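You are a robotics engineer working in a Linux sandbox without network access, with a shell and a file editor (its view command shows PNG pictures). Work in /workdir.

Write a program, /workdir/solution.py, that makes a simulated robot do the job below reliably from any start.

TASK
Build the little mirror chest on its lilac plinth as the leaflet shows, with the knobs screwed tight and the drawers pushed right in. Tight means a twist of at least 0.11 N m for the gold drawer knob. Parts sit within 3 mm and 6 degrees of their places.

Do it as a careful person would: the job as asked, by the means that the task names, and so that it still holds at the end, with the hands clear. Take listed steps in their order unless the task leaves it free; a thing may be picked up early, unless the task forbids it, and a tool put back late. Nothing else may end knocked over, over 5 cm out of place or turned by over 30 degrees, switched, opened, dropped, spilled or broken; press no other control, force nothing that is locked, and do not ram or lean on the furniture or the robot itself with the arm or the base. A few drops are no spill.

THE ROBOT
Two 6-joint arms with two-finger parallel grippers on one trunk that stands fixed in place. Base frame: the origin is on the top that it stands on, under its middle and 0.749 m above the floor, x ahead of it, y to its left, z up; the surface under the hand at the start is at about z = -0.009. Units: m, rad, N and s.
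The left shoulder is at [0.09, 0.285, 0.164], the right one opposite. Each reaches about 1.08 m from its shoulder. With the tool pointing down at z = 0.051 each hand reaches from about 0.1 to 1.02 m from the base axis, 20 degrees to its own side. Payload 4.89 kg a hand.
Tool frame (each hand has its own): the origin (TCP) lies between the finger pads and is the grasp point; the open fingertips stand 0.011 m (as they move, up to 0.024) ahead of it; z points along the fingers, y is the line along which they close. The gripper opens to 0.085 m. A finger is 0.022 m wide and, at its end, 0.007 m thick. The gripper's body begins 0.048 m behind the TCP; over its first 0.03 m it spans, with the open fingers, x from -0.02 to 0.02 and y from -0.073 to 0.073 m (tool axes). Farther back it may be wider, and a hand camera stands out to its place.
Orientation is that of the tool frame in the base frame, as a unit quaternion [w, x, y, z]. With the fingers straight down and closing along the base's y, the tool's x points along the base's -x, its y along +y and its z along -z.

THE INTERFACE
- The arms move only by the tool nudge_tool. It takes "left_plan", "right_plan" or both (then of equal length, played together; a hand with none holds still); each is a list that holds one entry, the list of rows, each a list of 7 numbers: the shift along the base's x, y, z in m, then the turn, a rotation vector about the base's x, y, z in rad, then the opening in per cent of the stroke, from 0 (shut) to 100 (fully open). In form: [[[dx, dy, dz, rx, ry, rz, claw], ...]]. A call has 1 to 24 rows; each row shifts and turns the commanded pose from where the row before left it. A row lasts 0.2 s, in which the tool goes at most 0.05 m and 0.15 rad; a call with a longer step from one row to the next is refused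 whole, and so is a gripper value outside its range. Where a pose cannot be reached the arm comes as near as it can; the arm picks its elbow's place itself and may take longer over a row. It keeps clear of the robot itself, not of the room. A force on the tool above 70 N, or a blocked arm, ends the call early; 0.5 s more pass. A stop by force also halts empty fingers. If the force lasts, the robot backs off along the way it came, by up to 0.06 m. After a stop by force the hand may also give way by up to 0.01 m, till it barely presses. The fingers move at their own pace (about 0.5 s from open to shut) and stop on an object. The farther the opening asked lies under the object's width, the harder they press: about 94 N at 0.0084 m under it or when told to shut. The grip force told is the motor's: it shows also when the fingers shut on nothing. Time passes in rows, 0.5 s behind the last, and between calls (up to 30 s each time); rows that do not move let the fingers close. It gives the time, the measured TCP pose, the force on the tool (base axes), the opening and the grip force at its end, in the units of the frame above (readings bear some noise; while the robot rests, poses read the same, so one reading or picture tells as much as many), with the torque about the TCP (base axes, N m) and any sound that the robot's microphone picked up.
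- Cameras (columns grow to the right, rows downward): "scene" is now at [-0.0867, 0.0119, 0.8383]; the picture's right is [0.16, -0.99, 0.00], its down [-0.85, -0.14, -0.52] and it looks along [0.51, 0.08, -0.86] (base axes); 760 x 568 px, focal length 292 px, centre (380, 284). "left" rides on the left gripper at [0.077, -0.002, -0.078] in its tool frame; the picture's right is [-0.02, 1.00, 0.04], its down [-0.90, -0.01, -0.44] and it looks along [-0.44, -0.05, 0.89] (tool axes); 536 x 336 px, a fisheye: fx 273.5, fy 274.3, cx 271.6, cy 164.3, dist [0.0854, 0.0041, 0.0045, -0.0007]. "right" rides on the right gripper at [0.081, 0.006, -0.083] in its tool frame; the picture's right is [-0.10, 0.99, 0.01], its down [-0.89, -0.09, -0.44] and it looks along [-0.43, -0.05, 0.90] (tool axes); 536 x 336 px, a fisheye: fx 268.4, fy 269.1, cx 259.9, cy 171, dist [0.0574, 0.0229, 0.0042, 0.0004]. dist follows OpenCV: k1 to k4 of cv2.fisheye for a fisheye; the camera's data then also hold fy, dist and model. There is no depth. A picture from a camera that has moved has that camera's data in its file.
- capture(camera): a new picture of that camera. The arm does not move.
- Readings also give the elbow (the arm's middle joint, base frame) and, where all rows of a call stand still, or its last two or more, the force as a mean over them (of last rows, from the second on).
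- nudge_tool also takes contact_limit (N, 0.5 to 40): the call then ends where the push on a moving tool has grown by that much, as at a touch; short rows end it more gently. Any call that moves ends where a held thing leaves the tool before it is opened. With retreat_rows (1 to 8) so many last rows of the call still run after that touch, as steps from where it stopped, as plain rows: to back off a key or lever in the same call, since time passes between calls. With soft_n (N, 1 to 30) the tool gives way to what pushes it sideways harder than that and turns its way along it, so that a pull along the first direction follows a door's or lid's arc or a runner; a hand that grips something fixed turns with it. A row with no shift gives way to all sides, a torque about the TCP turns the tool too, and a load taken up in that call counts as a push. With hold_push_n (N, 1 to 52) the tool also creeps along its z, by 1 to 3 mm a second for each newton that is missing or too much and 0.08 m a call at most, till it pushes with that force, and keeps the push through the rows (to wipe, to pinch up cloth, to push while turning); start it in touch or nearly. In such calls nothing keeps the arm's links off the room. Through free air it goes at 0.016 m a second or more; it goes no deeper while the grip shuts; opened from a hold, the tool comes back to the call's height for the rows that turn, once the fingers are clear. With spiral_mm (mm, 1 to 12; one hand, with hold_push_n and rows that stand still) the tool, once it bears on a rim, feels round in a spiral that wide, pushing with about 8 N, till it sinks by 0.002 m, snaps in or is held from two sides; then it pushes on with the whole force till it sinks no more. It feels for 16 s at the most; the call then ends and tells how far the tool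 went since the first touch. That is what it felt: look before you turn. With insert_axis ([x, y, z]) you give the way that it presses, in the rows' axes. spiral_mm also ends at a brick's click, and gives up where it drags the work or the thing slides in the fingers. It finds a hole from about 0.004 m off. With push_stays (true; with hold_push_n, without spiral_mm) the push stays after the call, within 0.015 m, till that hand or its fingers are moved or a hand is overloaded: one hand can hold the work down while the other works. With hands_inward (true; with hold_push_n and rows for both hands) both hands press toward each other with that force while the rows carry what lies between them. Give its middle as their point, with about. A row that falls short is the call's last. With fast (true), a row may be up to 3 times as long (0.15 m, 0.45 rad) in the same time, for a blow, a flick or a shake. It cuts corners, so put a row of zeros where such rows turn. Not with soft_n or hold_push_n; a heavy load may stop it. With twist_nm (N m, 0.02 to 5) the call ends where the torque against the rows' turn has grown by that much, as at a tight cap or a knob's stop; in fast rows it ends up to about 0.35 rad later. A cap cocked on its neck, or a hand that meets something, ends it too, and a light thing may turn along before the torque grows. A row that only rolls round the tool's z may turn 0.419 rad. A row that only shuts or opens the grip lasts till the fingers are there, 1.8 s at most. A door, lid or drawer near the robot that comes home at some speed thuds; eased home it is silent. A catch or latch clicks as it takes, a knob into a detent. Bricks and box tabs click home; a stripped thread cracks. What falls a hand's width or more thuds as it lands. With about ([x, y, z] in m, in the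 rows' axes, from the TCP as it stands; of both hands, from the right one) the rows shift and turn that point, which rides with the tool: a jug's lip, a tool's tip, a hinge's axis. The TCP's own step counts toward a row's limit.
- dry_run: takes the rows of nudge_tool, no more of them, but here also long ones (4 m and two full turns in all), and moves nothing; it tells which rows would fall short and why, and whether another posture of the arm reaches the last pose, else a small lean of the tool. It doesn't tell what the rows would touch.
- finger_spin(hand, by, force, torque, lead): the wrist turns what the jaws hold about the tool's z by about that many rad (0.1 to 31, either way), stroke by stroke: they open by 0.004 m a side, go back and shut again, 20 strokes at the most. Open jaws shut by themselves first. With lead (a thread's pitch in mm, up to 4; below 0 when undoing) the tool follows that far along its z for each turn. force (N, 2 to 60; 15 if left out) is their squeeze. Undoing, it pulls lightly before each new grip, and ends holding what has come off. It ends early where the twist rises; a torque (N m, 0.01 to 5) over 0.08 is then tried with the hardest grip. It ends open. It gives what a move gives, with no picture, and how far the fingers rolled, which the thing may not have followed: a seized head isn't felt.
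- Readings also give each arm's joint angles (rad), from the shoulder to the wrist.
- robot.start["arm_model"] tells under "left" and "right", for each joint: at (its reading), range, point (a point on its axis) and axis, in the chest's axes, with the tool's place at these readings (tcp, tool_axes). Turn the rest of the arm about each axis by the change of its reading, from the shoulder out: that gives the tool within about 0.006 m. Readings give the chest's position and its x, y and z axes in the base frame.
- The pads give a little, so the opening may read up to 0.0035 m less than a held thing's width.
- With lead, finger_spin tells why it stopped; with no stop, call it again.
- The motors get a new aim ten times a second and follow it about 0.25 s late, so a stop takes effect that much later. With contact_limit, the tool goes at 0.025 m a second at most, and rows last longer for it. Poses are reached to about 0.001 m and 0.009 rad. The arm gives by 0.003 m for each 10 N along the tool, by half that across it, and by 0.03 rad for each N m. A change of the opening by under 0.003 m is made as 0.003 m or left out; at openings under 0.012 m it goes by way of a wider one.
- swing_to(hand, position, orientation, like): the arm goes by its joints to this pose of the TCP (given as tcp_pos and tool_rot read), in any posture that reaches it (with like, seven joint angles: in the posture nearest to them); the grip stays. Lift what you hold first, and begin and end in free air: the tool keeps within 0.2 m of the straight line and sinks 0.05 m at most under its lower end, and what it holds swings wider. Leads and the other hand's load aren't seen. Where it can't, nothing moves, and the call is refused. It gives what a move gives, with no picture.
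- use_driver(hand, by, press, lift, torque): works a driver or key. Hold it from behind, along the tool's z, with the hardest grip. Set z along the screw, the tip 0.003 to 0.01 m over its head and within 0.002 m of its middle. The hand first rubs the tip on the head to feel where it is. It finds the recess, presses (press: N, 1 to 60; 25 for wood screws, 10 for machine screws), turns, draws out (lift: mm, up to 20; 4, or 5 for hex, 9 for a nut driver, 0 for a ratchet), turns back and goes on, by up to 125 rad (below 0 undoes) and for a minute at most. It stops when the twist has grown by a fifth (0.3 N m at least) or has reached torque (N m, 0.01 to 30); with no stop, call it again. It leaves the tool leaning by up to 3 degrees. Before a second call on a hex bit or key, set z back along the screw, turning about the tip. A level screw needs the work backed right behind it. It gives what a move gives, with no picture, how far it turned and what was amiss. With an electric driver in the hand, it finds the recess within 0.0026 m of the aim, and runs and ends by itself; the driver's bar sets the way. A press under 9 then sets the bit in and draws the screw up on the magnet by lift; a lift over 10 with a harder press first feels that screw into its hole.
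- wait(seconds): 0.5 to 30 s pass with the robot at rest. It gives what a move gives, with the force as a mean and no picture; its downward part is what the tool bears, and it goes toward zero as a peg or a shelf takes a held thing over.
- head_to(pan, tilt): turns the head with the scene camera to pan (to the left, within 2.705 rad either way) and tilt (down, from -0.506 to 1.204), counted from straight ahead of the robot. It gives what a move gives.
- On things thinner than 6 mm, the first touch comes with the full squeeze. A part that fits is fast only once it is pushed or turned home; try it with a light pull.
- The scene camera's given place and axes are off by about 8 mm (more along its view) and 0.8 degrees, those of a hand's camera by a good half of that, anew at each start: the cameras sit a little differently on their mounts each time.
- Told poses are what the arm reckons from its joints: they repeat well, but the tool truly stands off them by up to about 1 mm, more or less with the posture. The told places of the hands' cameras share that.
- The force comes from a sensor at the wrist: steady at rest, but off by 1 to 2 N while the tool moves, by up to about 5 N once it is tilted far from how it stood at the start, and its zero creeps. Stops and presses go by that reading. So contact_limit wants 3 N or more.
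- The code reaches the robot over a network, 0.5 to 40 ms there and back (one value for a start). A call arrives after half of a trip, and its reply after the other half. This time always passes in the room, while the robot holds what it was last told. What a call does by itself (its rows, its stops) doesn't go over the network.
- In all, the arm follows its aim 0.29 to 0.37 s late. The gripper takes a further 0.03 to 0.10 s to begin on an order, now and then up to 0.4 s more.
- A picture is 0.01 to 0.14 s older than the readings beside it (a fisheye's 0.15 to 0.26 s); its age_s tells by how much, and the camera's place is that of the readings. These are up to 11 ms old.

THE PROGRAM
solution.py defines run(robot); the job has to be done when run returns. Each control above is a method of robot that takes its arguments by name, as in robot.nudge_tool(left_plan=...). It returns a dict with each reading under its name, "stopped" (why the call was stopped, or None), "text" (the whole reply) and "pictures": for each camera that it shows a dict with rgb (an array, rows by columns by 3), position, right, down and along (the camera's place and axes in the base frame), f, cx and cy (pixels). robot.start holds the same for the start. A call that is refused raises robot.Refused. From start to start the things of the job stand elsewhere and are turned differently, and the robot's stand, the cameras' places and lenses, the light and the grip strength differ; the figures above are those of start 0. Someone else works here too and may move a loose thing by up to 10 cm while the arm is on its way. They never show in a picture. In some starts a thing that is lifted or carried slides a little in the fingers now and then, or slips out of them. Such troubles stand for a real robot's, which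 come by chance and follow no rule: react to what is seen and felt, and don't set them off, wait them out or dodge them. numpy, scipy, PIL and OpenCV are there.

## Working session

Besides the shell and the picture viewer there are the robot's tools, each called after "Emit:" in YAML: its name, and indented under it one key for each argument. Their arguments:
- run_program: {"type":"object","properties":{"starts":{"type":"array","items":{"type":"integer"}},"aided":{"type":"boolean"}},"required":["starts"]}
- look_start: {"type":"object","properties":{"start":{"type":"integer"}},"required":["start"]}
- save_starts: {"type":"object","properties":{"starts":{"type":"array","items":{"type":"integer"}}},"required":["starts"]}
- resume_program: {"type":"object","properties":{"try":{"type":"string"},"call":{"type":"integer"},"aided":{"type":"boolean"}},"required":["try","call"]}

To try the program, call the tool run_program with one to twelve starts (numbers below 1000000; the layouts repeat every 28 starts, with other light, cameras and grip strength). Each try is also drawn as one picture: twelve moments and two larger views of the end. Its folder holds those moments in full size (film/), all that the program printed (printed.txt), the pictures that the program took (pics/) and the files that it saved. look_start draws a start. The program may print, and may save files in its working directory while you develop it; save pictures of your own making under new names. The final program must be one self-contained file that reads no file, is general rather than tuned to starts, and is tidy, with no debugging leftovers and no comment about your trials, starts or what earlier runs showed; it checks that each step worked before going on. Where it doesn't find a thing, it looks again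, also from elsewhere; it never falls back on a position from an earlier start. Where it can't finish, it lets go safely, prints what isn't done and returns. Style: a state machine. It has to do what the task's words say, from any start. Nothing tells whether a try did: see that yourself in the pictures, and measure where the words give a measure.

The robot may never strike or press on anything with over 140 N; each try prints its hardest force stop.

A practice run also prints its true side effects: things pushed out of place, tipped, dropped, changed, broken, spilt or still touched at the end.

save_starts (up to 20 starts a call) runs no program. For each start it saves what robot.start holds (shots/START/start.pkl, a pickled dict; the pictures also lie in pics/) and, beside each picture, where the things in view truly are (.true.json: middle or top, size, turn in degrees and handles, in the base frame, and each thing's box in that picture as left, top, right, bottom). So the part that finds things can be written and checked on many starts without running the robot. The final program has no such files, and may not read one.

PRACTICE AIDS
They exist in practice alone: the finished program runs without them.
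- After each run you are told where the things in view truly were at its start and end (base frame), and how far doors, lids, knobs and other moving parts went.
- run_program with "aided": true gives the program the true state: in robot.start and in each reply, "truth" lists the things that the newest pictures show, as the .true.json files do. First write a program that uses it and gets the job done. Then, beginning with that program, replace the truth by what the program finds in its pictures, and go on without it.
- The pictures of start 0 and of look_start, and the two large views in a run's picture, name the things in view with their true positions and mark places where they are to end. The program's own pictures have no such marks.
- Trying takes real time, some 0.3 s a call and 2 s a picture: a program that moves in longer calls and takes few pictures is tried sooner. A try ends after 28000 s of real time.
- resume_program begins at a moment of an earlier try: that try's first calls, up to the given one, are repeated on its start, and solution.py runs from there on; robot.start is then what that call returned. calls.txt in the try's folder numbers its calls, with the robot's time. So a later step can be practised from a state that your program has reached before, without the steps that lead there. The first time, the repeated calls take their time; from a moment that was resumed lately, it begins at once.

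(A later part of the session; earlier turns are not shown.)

```bash
cd /workdir && cat src/a_poses.py src/b_shapes.py src/c_parts.py
```

```text
"""Build the little mirror chest in the order of its leaflet.

The parts are found by colour and outline and located by fitting their edges in
the pictures of the hand cameras. Grasps and paths are planned against a model
of the desk. A state machine fetches, fits and checks one part after the other.
"""
import copy
import functools
import itertools
from collections import namedtuple

import cv2
import numpy as np
from scipy import ndimage
from scipy.sparse import csgraph
from scipy.spatial.transform import Rotation

MM = 0.001
DEG = np.pi / 180
EX, EY, EZ = np.eye(3)
SIDES = ("left", "right")
CORNERS = np.array(list(itertools.product((-1, 1), repeat=3)))


class Trouble(Exception):
    """A step did not work out; the state machine decides how to go on."""


# ------------------------------------------------------------------ poses (4 x 4, often stacked)

def norm(v):
    return np.linalg.norm(v, axis=-1)


def dot(a, b):
    return (a * b).sum(-1)


def unit(v):
    v = np.asarray(v, float)
    return v / np.maximum(norm(v), 1e-12)[..., None]


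def heading(angle):
    """The level direction at that angle from the x axis."""
    return np.stack([np.cos(angle), np.sin(angle), np.zeros_like(angle, float)], -1)


def pose(position=(0, 0, 0), axes=np.eye(3)):
    position, axes = np.asarray(position, float), np.asarray(axes, float)
    T = np.zeros(np.broadcast_shapes(position.shape[:-1], axes.shape[:-2]) + (4, 4))
    T[..., :3, :3], T[..., :3, 3], T[..., 3, 3] = axes, position, 1
    return T


def facing(position, y, z):
    """The pose whose z axis is z and whose y axis is as near to y as may be."""
    z = unit(z)
    x = unit(np.cross(y, z))
    return pose(position, np.stack(np.broadcast_arrays(x, np.cross(z, x), z), -1))


def turned(vector, about=(0, 0, 0)):
    """A turn by a rotation vector about a point."""
    axes = Rotation.from_rotvec(vector).as_matrix()
    about = np.asarray(about, float)
    return pose(about - axes @ about, axes)


def moved(step):
    """The pose that a shift and a rotation vector (six numbers) stand for."""
    step = np.asarray(step, float)
    return pose(step[..., :3], Rotation.from_rotvec(step[..., 3:]).as_matrix())


def step_between(a, b):
    """The shift and the rotation vector, in the outer axes, that lead from pose a to pose b."""
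    turn = Rotation.from_matrix(b[..., :3, :3] @ np.swapaxes(a[..., :3, :3], -1, -2))
    return np.concatenate([b[..., :3, 3] - a[..., :3, 3], turn.as_rotvec()], -1)


def apart(a, b):
    """The distance and the angle between two poses."""
    step = step_between(a, b)
    return norm(step[..., :3]), norm(step[..., 3:])


def between(a, b, count):
    """Evenly spaced poses on the straight way from a (left out) to b."""
    steps = np.arange(1, count + 1)[:, None] / count * step_between(a, b)
    return pose(a[:3, 3] + steps[:, :3], moved(steps)[:, :3, :3] @ a[:3, :3])


def scaled(T, scale):
    return pose(T[:3, 3] * scale, T[:3, :3])


def levelled(T, height):
    """The nearest upright pose at that height."""
    return facing((*T[:2, 3], height), T[:3, 1], EZ)


def inverse(T):
    return np.linalg.inv(T)


def apply(T, points):
    if T.ndim == 2:
        return np.asarray(points) @ T[:3, :3].T + T[:3, 3]
    return points @ np.swapaxes(T[:, :3, :3], 1, 2) + T[:, None, :3, 3]


# ------------------------------------------------------------------ shapes

Solid = namedtuple("Solid", "colour low high round")


def box(colour, x, y, z):
    """A block in mm; each extent is a (from, to) pair or a centred length."""
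    low, high = np.array([(-e / 2, e / 2) if np.isscalar(e) else sorted(e) for e in (x, y, z)]).T
    return Solid(colour, low * MM, high * MM, False)


def disc(colour, diameter, z):
    return box(colour, diameter, diameter, z)._replace(round=True)


class Shape:
    """Blocks and upright cylinders, less those of the colour "hole", with points on their
    edges and faces."""

    def __init__(self, solids, spacing=3 * MM, rounding=0.0):
        self.solids, self.rounding = solids, rounding
        self.colours = np.array([solid.colour for solid in solids])
        self.middles = np.array([(solid.low + solid.high) / 2 for solid in solids])
        self.halves = np.array([(solid.high - solid.low) / 2 for solid in solids])
        self.round = np.array([solid.round for solid in solids])
        self.full = self.colours != "hole"
        self.low = (self.middles - self.halves)[self.full].min(0)
        self.high = (self.middles + self.halves)[self.full].max(0)
        self.middle, self.radius = (self.low + self.high) / 2, norm(self.high - self.low) / 2
        if spacing:
            self.sample_edges(spacing)
            self.sample_faces(1.5 * spacing)

    def gaps(self, points):
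        """The signed distance from each point to each solid."""
        q = np.abs(points[..., None, :] - self.middles)
        if self.round.any():
            q[..., 0] = np.where(self.round, np.hypot(q[..., 0], q[..., 1]), q[..., 0])
            q[..., 1] *= ~self.round
        q -= self.halves
        return norm(np.maximum(q, 0)) + np.minimum(q.max(-1), 0)

    def contains(self, points):
        inside = self.gaps(points) < 0
        return inside[..., self.full].any(-1) & ~inside[..., ~self.full].any(-1)

    def blocks(self, eye, points):
        """Whether the shape lies between the eye and each point."""
        halves = self.halves[self.full]
        start = (eye - self.middles[self.full]) / halves
        ray = (points - eye)[:, None] / halves
        ray[np.abs(ray) < 1e-9] = 1e-9
        near = ((-np.sign(ray) - start) / ray).max(2)
        far = ((np.sign(ray) - start) / ray).min(2)
        if self.round.any():
            a, b = dot(ray[..., :2], ray[..., :2]), dot(ray[..., :2], start[:, :2])
            square = b * b - a * (dot(start[:, :2], start[:, :2]) - 1)
            root = np.where(self.round[self.full], np.sign(square) * np.abs(square) ** 0.5, np.inf)
            near, far = np.maximum(near, (-b - root) / a), np.minimum(far, (-b + root) / a)
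        return ((near < far) & (far > 0) & (near < 1)).any(1)

    def sample_edges(self, spacing):
        """Points on the outer edges, with each edge's direction and its two faces' normals."""
        samples = []
        for middle, half, is_round in zip(self.middles, self.halves, self.round):
            if is_round:
                rays = heading(np.linspace(0, 2 * np.pi, 8 + int(6 * half[0] / spacing))[1:])
                samples += [(middle + half * (ray + end * EZ), ray, EZ)
                            for ray in rays for end in (-1, 1)]
                continue
            for k, (i, j) in itertools.product(range(3), itertools.product((-1, 1), repeat=2)):
                along, u, v = np.roll(np.eye(3), -k, 0)
                count = max(1, round(2 * half[k] / spacing))
                samples += [(middle + half * (share * along + i * u + j * v), u, v)
                            for share in (np.arange(count) + 0.5) * 2 / count - 1]
        points, u, v = np.moveaxis(np.array(samples), 1, 0)
        around = np.stack([u + v, u - v, -u - v, v - u], 1)
        filled = self.contains(points[:, None] + around * 0.05 * MM)
        keep = (filled.sum(1) == 1) & (self.colour_at(points) != "pink")
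        out = -(around * filled[..., None]).sum(1)
        self.edge_points, self.edge_ways = points[keep], np.cross(u, v)[keep]
        self.edge_faces = np.stack([w * dot(w, out)[:, None] for w in (u, v)], 1)[keep]

    def sample_faces(self, spacing):
        """Points just off the outer faces, with their colours."""
        faces = []
        for middle, half, is_round in zip(self.middles, self.halves, self.round):
            counts = np.ceil(2 * half / spacing).astype(int)
            for k, end in itertools.product(range(3), (-1, 1)):
                shares = [(np.arange(n) + 0.5) * 2 / n - 1 for n in counts]
                shares[k] = [end]
                grid = np.array(list(itertools.product(*shares)))
                out = np.tile(end * np.eye(3)[k], (len(grid), 1))
                if is_round:
                    grid[:, :2] = unit(grid[:, :2]) * np.abs(grid[:, :2]).max(1, keepdims=True)
                    out = out if k == 2 else unit(grid * [1, 1, 0])
                points, lift = middle + half * grid, out * 0.05 * MM
                faces.append((points + lift)[self.contains(points - lift) & ~self.contains(points + lift)])
        self.face_points = np.vstack(faces)
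        self.face_colours = self.colour_at(self.face_points)

    def colour_at(self, points):
        return self.colours[self.full][self.gaps(points)[:, self.full].argmin(1)]

    def outline(self, eye):
        """The edges and the cylinders' contours as seen from the eye: points where they appear,
        points just off the surface there, their directions, and the way out across a silhouette."""
        views = dot(self.edge_faces, (eye - self.edge_points)[:, None])
        crease = (views > 0).all(1, keepdims=True)
        shares = unit(np.where(crease, 1, np.abs(views[:, ::-1])))
        out = self.edge_faces.sum(1)
        parts = [(self.edge_points + self.rounding * ((shares - 1)[..., None] * self.edge_faces).sum(1),
                  self.edge_points + out * 0.02 * MM, self.edge_ways, out * ~crease)]
        for middle, half in zip(self.middles[self.round], self.halves[self.round]):
            x, y = (eye - middle)[:2]
            swing = np.arccos(min(1, half[0] / np.hypot(x, y)))
            out = heading(np.arctan2(y, x) + np.repeat([-swing, swing], 4))
            points = middle + half * (out + np.tile([-0.6, -0.2, 0.2, 0.6], 2)[:, None] * EZ)
            parts.append((points, points + out * 0.02 * MM, np.tile(EZ, (8, 1)), out))
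        return map(np.vstack, zip(*parts))


class Thing:
    """A shape at some pose and scale."""

    def __init__(self, shape, where, scale=1.0):
        self.shape, self.pose, self.scale = shape, where, scale

    def at(self, x=0, y=0, z=0):
        """The thing's frame, shifted by mm of its drawing."""
        return self.pose @ pose(np.array([x, y, z]) * MM * self.scale)

    def placed(self, where):
        """A copy of the thing at another pose."""
        other = copy.copy(self)
        other.pose = where
        return other

    def to_world(self, points):
        return apply(self.pose, points * self.scale)

    def to_own(self, points):
        return (points - self.pose[:3, 3]) @ self.pose[:3, :3] / self.scale

    @property
    def middle(self):
        return self.to_world(self.shape.middle)

    def gap(self, points, far):
        """The distance from each point to the thing, or far if it is more than that."""
        own = self.to_own(points)
        margin = far / self.scale
        near = ((own > self.shape.low - margin) & (own < self.shape.high + margin)).all(-1)
        gap = np.full(near.shape, far)
        if near.any():
            gap[near] = self.shape.gaps(own[near])[:, self.shape.full].min(1) * self.scale
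        return np.minimum(gap, far)

    def hides(self, eye, points):
        hidden = norm(np.cross(unit(points - eye), self.middle - eye)) < self.shape.radius * self.scale
        if hidden.any():
            hidden[hidden] = self.shape.blocks(self.to_own(eye), self.to_own(points[hidden]))
        return hidden


def move_all(things, move):
    for thing in things:
        thing.pose = move @ thing.pose


def fingertip(width):
    """How far the fingertips stand ahead of the TCP at that opening."""
    return np.sqrt(0.0575 ** 2 - (width / 2 - 0.0057) ** 2) - 0.033


def finger_solids(width):
    """Both fingers with their links, in the tool frame."""
    y, z = width / 2 / MM, fingertip(width) / MM
    blocks = [(22, y, y + 8, z - 38, z), (22, y + 6, y + 14, z - 38, z - 15),
              (28, y + 2, y + 22, z - 45, z - 28), (40, y + 1, y + 15, z - 58, z - 38),
              (28, y + 15, y + 32, z - 58, z - 39), (40, 0, y + 8, -75, z - 56),
              (24, y + 18, y / 2 + 52, z - 72, z - 54), (24, 30, y / 4 + 62, -94, z - 70)]
    return [box("black", wide, (side * inner, side * outer), (back, front))
            for wide, inner, outer, back, front in blocks for side in (1, -1)]


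HAND_BODY = [disc("black", 80, (-150, -66)), box("black", (36, 96), 36, (-108, -66)),
             box("black", (-62, -36), 36, (-108, -78))]


@functools.lru_cache(maxsize=None)
def hand_model(width_mm):
    """The hand's shape at that opening and points that cover it."""
    shape = Shape(finger_solids(width_mm * MM) + HAND_BODY, 5 * MM)
    corners = (shape.middles[:, None] + shape.halves[:, None] * CORNERS).reshape(-1, 3)
    points = np.vstack([corners, shape.edge_points, shape.face_points])
    cell = np.where(points[:, 2:] > -0.015, 4.5 * MM, 13 * MM)
    return shape, points[np.unique(np.round(points / cell) * cell, axis=0, return_index=True)[1]]


def hand_at(tool, width):
    return Thing(hand_model(round(width / MM))[0], tool)


# ------------------------------------------------------------------ the kit, in mm at scale 1

WALL_XS, BAY_XS, POST_XS = (-94.5, -31.5, 31.5, 94.5), (-63, 0, 63), (-56, 56)


def slots(z):
    return [box("hole", 197, (33.5, 41.5), z)] + [box("hole", (x - 4, x + 4), (-40.5, 30.5), z) for x in WALL_XS]


PLINTH = Shape([box("lilac", 209.7, 93.7, (3.2, 16)), *slots((9, 16))])
LONG_WALL = Shape([box("white", 196, 7, (0, 57))], rounding=1.3 * MM)
SHORT_WALL = Shape([box("white", 7, 70, (0, 57))], 2 * MM, 1.3 * MM)
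TOP = Shape([box("lilac", 209.7, 93.8, (0, 8)), box("lilac", 143.8, (8.1, 31.9), (8, 26)), *slots((0, 4))]
            + [box("hole", (x - 5.45, x + 5.45), (14.55, 25.45), (13, 26)) for x in POST_XS])
DRAWER = Shape([box("wood", 53, (-22, 19), (0, 71)), box("white", 54, 44, (66, 72)),
                disc("steel", 5, (72, 80)), box("hole", 47, (-19, 19), (3, 66))], 2 * MM, 0.4 * MM)
KNOB = Shape([disc("gold", 20.3, (7, 17.8)), disc("gold", 14.7, (0, 7))], 1.5 * MM, 1.5 * MM)
POST = Shape([box("white", 16, 16, (12, 84)), box("hole", (2, 8), 6.2, (12, 84)),
              box("wood", (-6, 1), 7, (84, 91)), box("wood", 10, 10, (0, 12))], 2 * MM, 0.5 * MM)
PANE = Shape([box("mirror", 107, 5, (0, 71))], rounding=0.6 * MM)
RAIL = Shape([box("lilac", 140, 18, (0, 16)), box("pink", 30, 8, (16, 41.6))], rounding=0.5 * MM)

Kind = namedtuple("Kind", "name shape twins turns grips tips depth short", defaults=[0.0])
Kind.__doc__ = """A sort of part.

twins: the turns after which it is the same; turns: in how many ways round it has the same
outline from above; tips: its points that enter the seat first; depth: how far they go in;
short: how far before its place the hand has to let go.
"""
Grip = namedtuple("Grip", "site width depth tilt cost")
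TILTS = (0, 15, -15, 30, -30, 45, -45)


def grips(site, closing, width, depth, tilts=TILTS, flips=(1, -1), pointing=-EZ):
    """Ways to pinch a part at a site, with the fingers reaching that deep past it (all in mm).

    The fingers point as given, turned about the closing line by each of the tilts (degrees).
    """
    return [Grip(facing(np.array(site) * MM, flip * closing, turned(closing * tilt * DEG)[:3, :3] @ pointing),
                 width * MM, depth * MM, tilt * DEG, abs(tilt - tilts[0]) / 15)
            for tilt in tilts for flip in flips]


def twins(shape, *axes, steps=2):
    return [pose()] + [turned(axis * 2 * np.pi * k / steps, shape.middle) for axis in axes for k in range(1, steps)]


def tips(xs, ys):
    return np.array(list(itertools.product(xs, ys, [0]))) * MM


KINDS = {kind.name: kind for kind in (
    Kind("top", TOP, twins(TOP), 2, grips((0, 20, 26), EY, 24, 15, TILTS[:5]),
         np.vstack([tips(WALL_XS, (-40, 30)), tips((-98, 98), [37.5])]), 4 * MM),
    Kind("long wall", LONG_WALL, twins(LONG_WALL, EX, EY, EZ), 1, grips((0, 0, 57), EY, 7, 28),
         tips((-98, 98), [0]), 7 * MM),
    Kind("short wall", SHORT_WALL, twins(SHORT_WALL, EX, EY, EZ), 1, grips((0, 0, 57), EX, 7, 28),
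         tips([0], (-35, 35)), 7 * MM),
    Kind("drawer", DRAWER, twins(DRAWER), 2,
         grips((0, 0, 69), -EX, 54, 16, (45, 35, 55, 25, 65)) + grips((0, 0, 69), EX, 54, 16, TILTS[:3]),
         tips((-26.5, 26.5), [0]), 74 * MM, 28 * MM),
    Kind("pane", PANE, twins(PANE, EX, EY, EZ), 1, grips((0, 0, 71), EY, 5, 28),
         tips((-53.5, 53.5), [0]), 72 * MM),
    Kind("rail", RAIL, twins(RAIL, EZ), 1, grips((0, 0, 16), EY, 18, 13, TILTS[:5]),
         tips((-58.5, 58.5), [0]), 7 * MM),
    Kind("post", POST, twins(POST), 4, grips((0, 0, 84), EY, 16, 28) + grips((0, 0, 84), EX, 16, 28),
         tips((-5, 5), (-5, 5)), 12 * MM),
    Kind("knob", KNOB, twins(KNOB, EZ, steps=12), 1,
         grips((0, 0, 18), EX, 21, 15.3, (55, 45), [1]) + grips((0, 0, 18), EX, 21, 15, [0], [1]),
         tips([0], [0]), 8 * MM, 5 * MM))}
DRAWER_PUSHES = grips((0, -14, 72), -EX, 31, 0, (45, 35, 55))


class Part(Thing):
    """A part of the kit."""

    def __init__(self, kind, where, scale):
        super().__init__(kind.shape, where, scale)
        self.kind = kind

    @property
    def twins(self):
        return np.array([scaled(twin, self.scale) for twin in self.kind.twins])

    def tool_for(self, grip):
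        """The tool's pose in the part's frame."""
        reach = (grip.depth * self.scale - 11 * MM * abs(np.sin(grip.tilt))) / np.cos(grip.tilt)
        return scaled(grip.site, self.scale) @ pose(EZ * (reach - fingertip(grip.width * self.scale)))


RACKS = {Shape([box("wood", 230, 150, (0, 14))]):
         [("long wall", 0, -54.7)] + [("short wall", x, 27.2) for x in (-84, -28, 28, 84)],
         Shape([box("wood", 250, 50, (0, 14))]): [("pane", 0, 0), ("post", -100, 0), ("post", 100, 0)]}


def full_rack(shape, scale):
    """A rack, followed by the parts that come in it."""
    rack = Thing(shape, pose(), scale)
    return [rack] + [Part(KINDS[name], rack.at(x, y, 5), scale) for name, x, y in RACKS[shape]]


class Place:
    """Where a part belongs, in the plinth's frame. It goes in against its own z axis."""

    def __init__(self, kind, position, y=EY, z=EZ):
        self.kind, self.pose, self.part = KINDS[kind], facing(np.array(position) * MM, y, z), None


class Chest:
    """The plinth and the places on it, in the order of the leaflet."""

    def __init__(self, plinth):
        self.plinth = plinth
        self.places = [Place("long wall", (0, 37.5, 9)),
                       *(Place("short wall", (x, -5, 9)) for x in WALL_XS),
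                       Place("top", (0, 0, 62)),
                       *(Place("drawer", (x, 34, 38), EZ, -EY) for x in BAY_XS),
                       *(Place("knob", (x, -38, 38), EZ, -EY) for x in BAY_XS),
                       *(Place("post", (x, 20, 76), -np.sign(x) * EY) for x in POST_XS),
                       Place("pane", (0, 20, 88)),
                       Place("rail", (0, 20, 160))]

    @property
    def scale(self):
        return self.plinth.scale

    @property
    def things(self):
        return [self.plinth] + [place.part for place in self.places if place.part]

    @property
    def open(self):
        return [place for place in self.places if not place.part]

    def named(self, name):
        return [place for place in self.places if place.kind.name == name]

    def goal(self, place):
        return self.plinth.pose @ scaled(place.pose, self.scale)

    def model(self, place):
        """A part as it is to sit in its place."""
        return Part(place.kind, self.goal(place), self.scale)

    def mouths(self, place):
        """The points where a part's tips enter, and the things that these lie on."""
        points = apply(scaled(place.pose, self.scale), (place.kind.tips + EZ * place.kind.depth) * self.scale)
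        frames = [pose()] + [scaled(other.pose, self.scale) for other in self.places if other.part]
        things = self.things
        nearest = np.argmin([thing.gap(apply(self.plinth.pose, points), 1.0) for thing in things], 0)
        return (np.array([apply(things[k].pose @ inverse(frames[k]), point) for k, point in zip(nearest, points)]),
                [things[k] for k in set(nearest)])
```

```bash
cd /workdir && cat src/d_arm.py src/e_desk.py
```

```text
# ------------------------------------------------------------------ the arms

class Linkage:
    """Closed-form kinematics of an arm in its elbow-up posture; the left one is a mirror image."""

    JOINTS = [0, 1, 3, 4, 5, 6]
    RADII = np.array([0.075] * 3 + [0.07] * 2 + [0.055] * 7 + [0.065] * 3 + [0.045] * 8 + [0.055] * 9)
    UPPER, LOWER, WRIST = slice(0, 15), slice(15, 23), slice(23, None)

    def __init__(self, model, chest):
        points = np.array(model["point"])[self.JOINTS]
        axes = np.array(model["axis"])[self.JOINTS]
        self.low, self.high = np.array(model["range"])[self.JOINTS].T
        self.base = points[0] + chest
        self.mirror = np.array([1, np.sign(axes[0, 2]), 1])
        self.shoulder, self.elbow, _, self.offset = (points[1:5] - points[0]) @ axes[1] * self.mirror[1]
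        self.upper, self.lower = norm(np.cross(np.diff(points[1:4], axis=0), axes[1]))
        self.wrist = abs((points[5] - points[4]) @ axes[4])
        self.hand = abs((model["tcp"] - points[4]) @ axes[5])

    def solve(self, tools):
        """The joint angles for each tool pose, and how far they keep from limits and singularities."""
        x, z = tools[:, :3, 0] * self.mirror, tools[:, :3, 2] * self.mirror
        centre = (tools[:, :3, 3] - self.base) * self.mirror - self.hand * z
        aside = np.arcsin(np.clip(self.offset / norm(centre[:, :2]), 0, 1))
        pan = np.arctan2(centre[:, 1], centre[:, 0]) - aside
        out, across = heading(pan), heading(pan + np.pi / 2)
        link = unit(np.cross(z, across))
        end = centre - self.wrist * link
        u, v = dot(end, out), end[:, 2]
        cosine = (u * u + v * v - self.upper ** 2 - self.lower ** 2) / (2 * self.upper * self.lower)
        bend = np.arccos(np.clip(cosine, -1, 1))
        lift = np.arctan2(u, v) - np.arctan2(self.lower * np.sin(bend), self.upper + self.lower * cosine)
        pitch = lift + bend + np.arctan2(link[:, 2], dot(link, out))
        yaw = np.arccos(np.clip(dot(z, across), -1, 1))
        roll = np.arctan2(-dot(x, np.cross(z, link)), -dot(x, link))
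        joints = np.stack([pan, lift, bend, pitch, yaw, roll], 1)
        margins = np.c_[joints - self.low, self.high - joints, bend - 0.4, yaw - 0.4, 2.74 - yaw, 0.85 - aside]
        return joints, margins.min(1) - 0.05

    def place(self, joints):
        """The tool pose and the middles of the spheres that cover the arm, for each set of angles."""
        pan, lift, bend, pitch, yaw, roll = joints.T[..., None]
        out, across = heading(pan[:, 0]), heading(pan[:, 0] + np.pi / 2)
        elbow = self.upper * (np.sin(lift) * out + np.cos(lift) * EZ)
        end = elbow + self.lower * (np.sin(lift + bend) * out + np.cos(lift + bend) * EZ)
        link = np.cos(lift + bend - pitch) * out - np.sin(lift + bend - pitch) * EZ
        z = np.cos(yaw) * across + np.sin(yaw) * np.cross(across, link)
        x = -np.cos(roll) * link - np.sin(roll) * np.cross(z, link)
        knee = end + self.offset * across
        centre = knee + self.wrist * link
        spheres = ([0 * out - height * EZ for height in (0.12, 0.06, 0)]
                   + [share * self.shoulder * across for share in (0.5, 1)]
                   + [self.shoulder * across + k / 8 * elbow for k in range(1, 8)]
                   + [elbow + share * self.shoulder * across for share in (1, 0.5, 0.1)]
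                   + [elbow + self.elbow * across + k / 9 * (end - elbow) for k in range(1, 9)]
                   + [end + share * self.offset * across for share in (0, 0.5)]
                   + [knee + share * self.wrist * link for share in (-0.15, 0.4)]
                   + [centre + length * z for length in (-0.015, 0.01, 0.035, 0.06, 0.085)])
        x, z, tcp = x * self.mirror, z * self.mirror, (centre + self.hand * z) * self.mirror
        tools = pose(tcp + self.base, np.stack([x, np.cross(z, x), z], -1))
        return tools, np.stack(spheres, 1) * self.mirror + self.base

    def sweep(self, start, goal):
        """The tool poses, a row apart, on the straight way in joint space from start to goal."""
        (a, b), _ = self.solve(np.array([start, goal]))
        shares = np.linspace(0, 1, 60)
        fine = self.place(a + shares[:, None] * (b - a))[0]
        lengths, angles = apart(fine[:-1], fine[1:])
        rows = np.r_[0, np.cumsum(np.maximum(lengths / Arm.ROW_LENGTH, angles / Arm.ROW_ANGLE))]
        shares = np.interp(np.linspace(0, rows[-1], int(rows[-1]) + 2)[1:-1], rows, shares)
        return np.array([*self.place(a + shares[:, None] * (b - a))[0], goal])


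class Link:
    """The robot's controls, with the newest readings kept."""

    def __init__(self, robot):
        self.robot, self.readings = robot, dict(robot.start)

    def call(self, control, **arguments):
        try:
            reply = getattr(self.robot, control)(**arguments)
        except self.robot.Refused as refusal:
            raise Trouble(f"{control} was refused: {refusal}") from refusal
        self.readings.update(reply)
        return reply


class Arm:
    """One arm with its gripper. The aim is the commanded pose, the tool the measured one."""

    ROW_LENGTH, ROW_ANGLE, ROWS = 0.044, 0.135, 24
    STROKE = 0.0853
    RESOLUTION = np.array([MM] * 3 + [0.5 * DEG] * 3)

    def __init__(self, link, side):
        self.link, self.side = link, side
        self.linkage = Linkage(link.readings["arm_model"][side], link.readings["chest position"])
        self.aim, self.opening = self.tool, self.STROKE
        self.load, self.hold, self.busy = None, None, False

    def reading(self, name):
        return np.array(self.link.readings[f"{self.side}_{name}"], float)

    @property
    def tool(self):
        return pose(self.reading("tcp_pos"), Rotation.from_quat(np.roll(self.reading("tool_rot"), -1)).as_matrix())

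    @property
    def force(self):
        return self.reading("wrist_force")

    @property
    def width(self):
        return float(self.reading("grip_width"))

    @property
    def joints(self):
        return self.reading("joint angles")[Linkage.JOINTS]

    @property
    def spheres(self):
        return self.linkage.place(self.joints[None])[1][0]

    @property
    def hand(self):
        return hand_at(self.tool, self.width)

    def play(self, path, **options):
        """Command the poses of the path, one a row. Tells whether the robot stopped early."""
        path = np.array(path)
        claw = float(np.clip(100 * self.opening / self.STROKE, 0, 100))
        stopped = False
        for first in range(0, len(path), self.ROWS):
            poses = np.array([self.aim, *path[first:first + self.ROWS]])
            rows = [[*row, claw] for row in step_between(poses[:-1], poses[1:]).tolist()]
            stopped = bool(self.link.call("nudge_tool", **{f"{self.side}_plan": [rows]}, **options)["stopped"])
            self.aim = self.tool if stopped or "hold_push_n" in options else poses[-1]
            if self.load:
                self.load.pose = self.tool @ self.hold
            if stopped:
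                break
            distance, angle = apart(self.aim, self.tool)
            if distance > 0.025 or angle > 0.1:
                self.aim = self.tool
                raise Trouble(f"the {self.side} arm fell short of its aim")
        return stopped

    def follow(self, path):
        """Go along a path through free air."""
        if self.play(path):
            raise Trouble(f"the {self.side} arm was stopped on its way: {self.link.readings['stopped']}")

    def line(self, start, goal, pace=1.0):
        distance, angle = apart(start, goal)
        return between(start, goal, 1 + int(max(distance / self.ROW_LENGTH, angle / self.ROW_ANGLE) / pace))

    def glide(self, goal, pace=1.0, **options):
        """Go straight to the goal. Tells whether the robot stopped early."""
        return self.play(self.line(self.aim, goal, pace), **options)

    def rest(self, rows=2):
        self.play([self.aim] * rows)

    def settle(self, goal):
        """In free air, come as near to the goal as the motors' resolution allows."""
        self.follow([*self.line(self.aim, goal), goal])
        for _ in range(2):
            self.aim = self.tool
            error = step_between(self.aim, goal) / self.RESOLUTION
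            if np.abs(error).max() < 0.65:
                break
            step = np.round(error) * self.RESOLUTION
            self.play([pose(step[:3]) @ turned(step[3:], self.aim[:3, 3]) @ self.aim] * 2)
        self.aim = self.tool

    def grip(self, opening):
        self.opening = min(opening, self.STROKE)
        self.rest(1)


# ------------------------------------------------------------------ the desk and the ways across it

CORNER = Shape([box("wall", (-20, 300), 4000, 4000), box("wall", 4000, (-20, 300), 4000)], None)
POLE = Shape([box("grey", (-110, 45), 70, (0, 130)), disc("grey", 120, (-20, 45)), box("grey", (-110, -20), 70, (0, 900))], None)
BASE_PLATE = Shape([box("grey", 200, 200, (-20, 18))], None)
LEAFLET_LEAN = 30 * DEG


class Desk:
    """What is known to stand on and around the desk."""

    FAR = 0.03
    PARKED = np.array([[pan, lift, bend, pitch, np.pi / 2, 0] for pan, lift, bend, pitch in (
        (0, -0.35, 1.2, 0.9), (0.5, 0, 0.8, 0.9), (1.1, 0.05, 0.7, 0.9), (-0.6, -0.35, 0.9, 0.6))])

    def __init__(self, arms):
        self.arms, self.height = arms, 0.0
        self.things = []
        self.fixtures = [Thing(POLE, pose()), *(Thing(BASE_PLATE, pose(arm.linkage.base * [1, 1, 0])) for arm in arms)]

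    def among(self, things):
        """The desk as it would be with just these things on it."""
        desk = copy.copy(self)
        desk.things = list(things)
        return desk

    def without(self, *things):
        return self.among(thing for thing in self.things if thing not in things)

    def other(self, arm):
        return self.arms[arm is self.arms[0]]

    def parkings(self, arm):
        return arm.linkage.place(self.PARKED)[0]

    def clearance(self, arm, tools, width, load=None, beside=None):
        """How far the arm, the hand and its load keep from everything else, for each tool pose.

        load is a thing posed in the tool frame, and beside the other hand (out of the way if left
        out). A pose out of reach counts as -1.
        """
        tools = np.reshape(tools, (-1, 4, 4))
        joints, margins = arm.linkage.solve(tools)
        result = np.full(len(tools), -1.0)
        reached = margins > 0
        if not reached.any():
            return result
        tools, radii = tools[reached], Linkage.RADII
        spheres = arm.linkage.place(joints[reached])[1]
        own = hand_model(round(width / MM))[1]
        if load:
            own = np.vstack([own, load.to_world(load.shape.edge_points[::2])])
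        points = apply(tools, own)
        gaps = [points[..., 2] - self.height, (spheres[..., 2] - radii - self.height)[:, Linkage.WRIST]]
        things = [thing for thing in self.things if thing is not arm.load]
        for thing in things + self.fixtures + ([beside] if beside else []):
            near = thing.gap(tools[:, :3, 3], 1.0) < norm(own).max() + self.FAR
            gap = np.full((len(tools), 1), self.FAR)
            gap[near, 0] = thing.gap(points[near], self.FAR).min(1)
            gaps += [gap, (thing.gap(spheres, 0.11) - radii)[:, 5:]]
        other = self.other(arm).linkage
        others = other.place(other.solve(beside.pose[None])[0])[1] if beside else other.place(self.PARKED)[1][:1, :3]
        few, trunk, wrist, upper = points[:, ::7], slice(0, Linkage.WRIST.start), Linkage.WRIST, Linkage.UPPER
        for a, b, reach in ((few, spheres[:, trunk], 0.015 + radii[trunk]),
                            (few, others, 0.005 + radii[:others.shape[1]]),
                            (spheres, others, 0.01 + radii[:, None] + radii[:others.shape[1]]),
                            (spheres[:, wrist], spheres[:, upper], radii[wrist, None] + radii[upper])):
            gaps.append((norm(a[:, :, None] - b[:, None]) - reach).min(2))
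        result[reached] = np.min([gap.min(1) for gap in gaps], 0)
        Desk.last = gaps, things, beside  #!
        return result

    def lifted(self, tool, height, width, load=None):
        """The pose, raised if need be till hand and load are that high above the desk."""
        lowest = apply(tool, hand_model(round(width / MM))[1])[:, 2].min()
        if load:
            lowest = min(lowest, apply(tool, load.to_world(load.shape.edge_points))[:, 2].min())
        return pose(EZ * max(0.0, self.height + height - lowest)) @ tool

    def route(self, arm, goal, beside):
        """A clear way for the arm: straight up, across in joint space, and straight down; or None."""
        width, load = max(arm.width, arm.opening), arm.load and Thing(arm.load.shape, arm.hold, arm.load.scale)
        clearance = functools.partial(self.clearance, arm, width=width, load=load, beside=beside)
        stops = np.array([arm.aim, goal] + [self.lifted(end, height, width, load)
                                            for height in (0.11, 0.16, 0.23) for end in (arm.aim, goal)])
        joints, rng = arm.linkage.solve(stops)[0], np.random.default_rng(0)
        detours = (rng.dirichlet([0.5] * 3, 60) @ [*joints[4:6], self.PARKED[0]] + rng.normal(0, 0.25, (60, 6)))
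        stops = np.vstack([stops, arm.linkage.place(detours)[0]])
        joints, room = arm.linkage.solve(stops)[0], clearance(stops)
        room[0] = max(room[0], 0)
        costs = norm((joints[:, None] - joints) * [2, 2, 2, 1, 1, 1]) + 0.05
        costs[:2] = np.where((np.arange(len(stops)) < 8) & (np.arange(len(stops)) % 2 == [[0], [1]]), costs[:2], np.inf)
        costs[room < np.where(np.arange(len(stops)) < 8, 0, 0.02)] = np.inf
        costs = np.maximum(costs, costs.T)

        @functools.lru_cache(maxsize=None)
        def leg(a, b):
            path = (arm.line if min(a, b) < 2 else arm.linkage.sweep)(stops[a], stops[b])
            return path if clearance(finer(stops[a], path)).min() >= min(room[a], room[b], 0.016) - 0.004 else None

        while True:
            before, way = csgraph.dijkstra(costs, indices=0, return_predecessors=True)[1], [1]
            while way[0] > 0:
                way.insert(0, before[way[0]])
            if way[0] < 0:
                return None
            blocked = next((pair for pair in zip(way, way[1:]) if leg(*pair) is None), None)
            if not blocked:
                return np.vstack([leg(*pair) for pair in zip(way, way[1:])])
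            costs[blocked] = np.inf

    def travel(self, arm, goal):
        """Bring the arm to the goal; the other one gives way if it has to."""
        other = self.other(arm)
        for spot in [other.aim, *([] if other.busy else self.parkings(other))]:
            path = self.route(arm, goal, hand_at(spot, other.width))
            if path is not None and (spot is other.aim or self.withdraw(other, spot)):
                return arm.follow(path)
        raise Trouble(f"the {arm.side} arm has no clear way")

    def withdraw(self, arm, spot):
        """Bring the arm to the spot if there is a clear way; tells whether there is."""
        path = self.route(arm, spot, self.other(arm).hand)
        if path is not None and apart(arm.aim, spot)[0] > 0.01:
            arm.follow(path)
        return path is not None

    def make_way(self, arm, tools, width):
        """Park the other arm where it is least in the way of these poses."""
        other = self.other(arm)
        spots = sorted(self.parkings(other), key=lambda spot: 0.001 * apart(spot, other.aim)[0]
                       - self.among([]).clearance(arm, tools, width, beside=hand_at(spot, other.width)).sum())
        if not any(self.withdraw(other, spot) for spot in spots):
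            self.travel(other, spots[0])


def finer(start, path):
    return np.vstack([between(a, b, 2) for a, b in zip([start, *path], path)])
```

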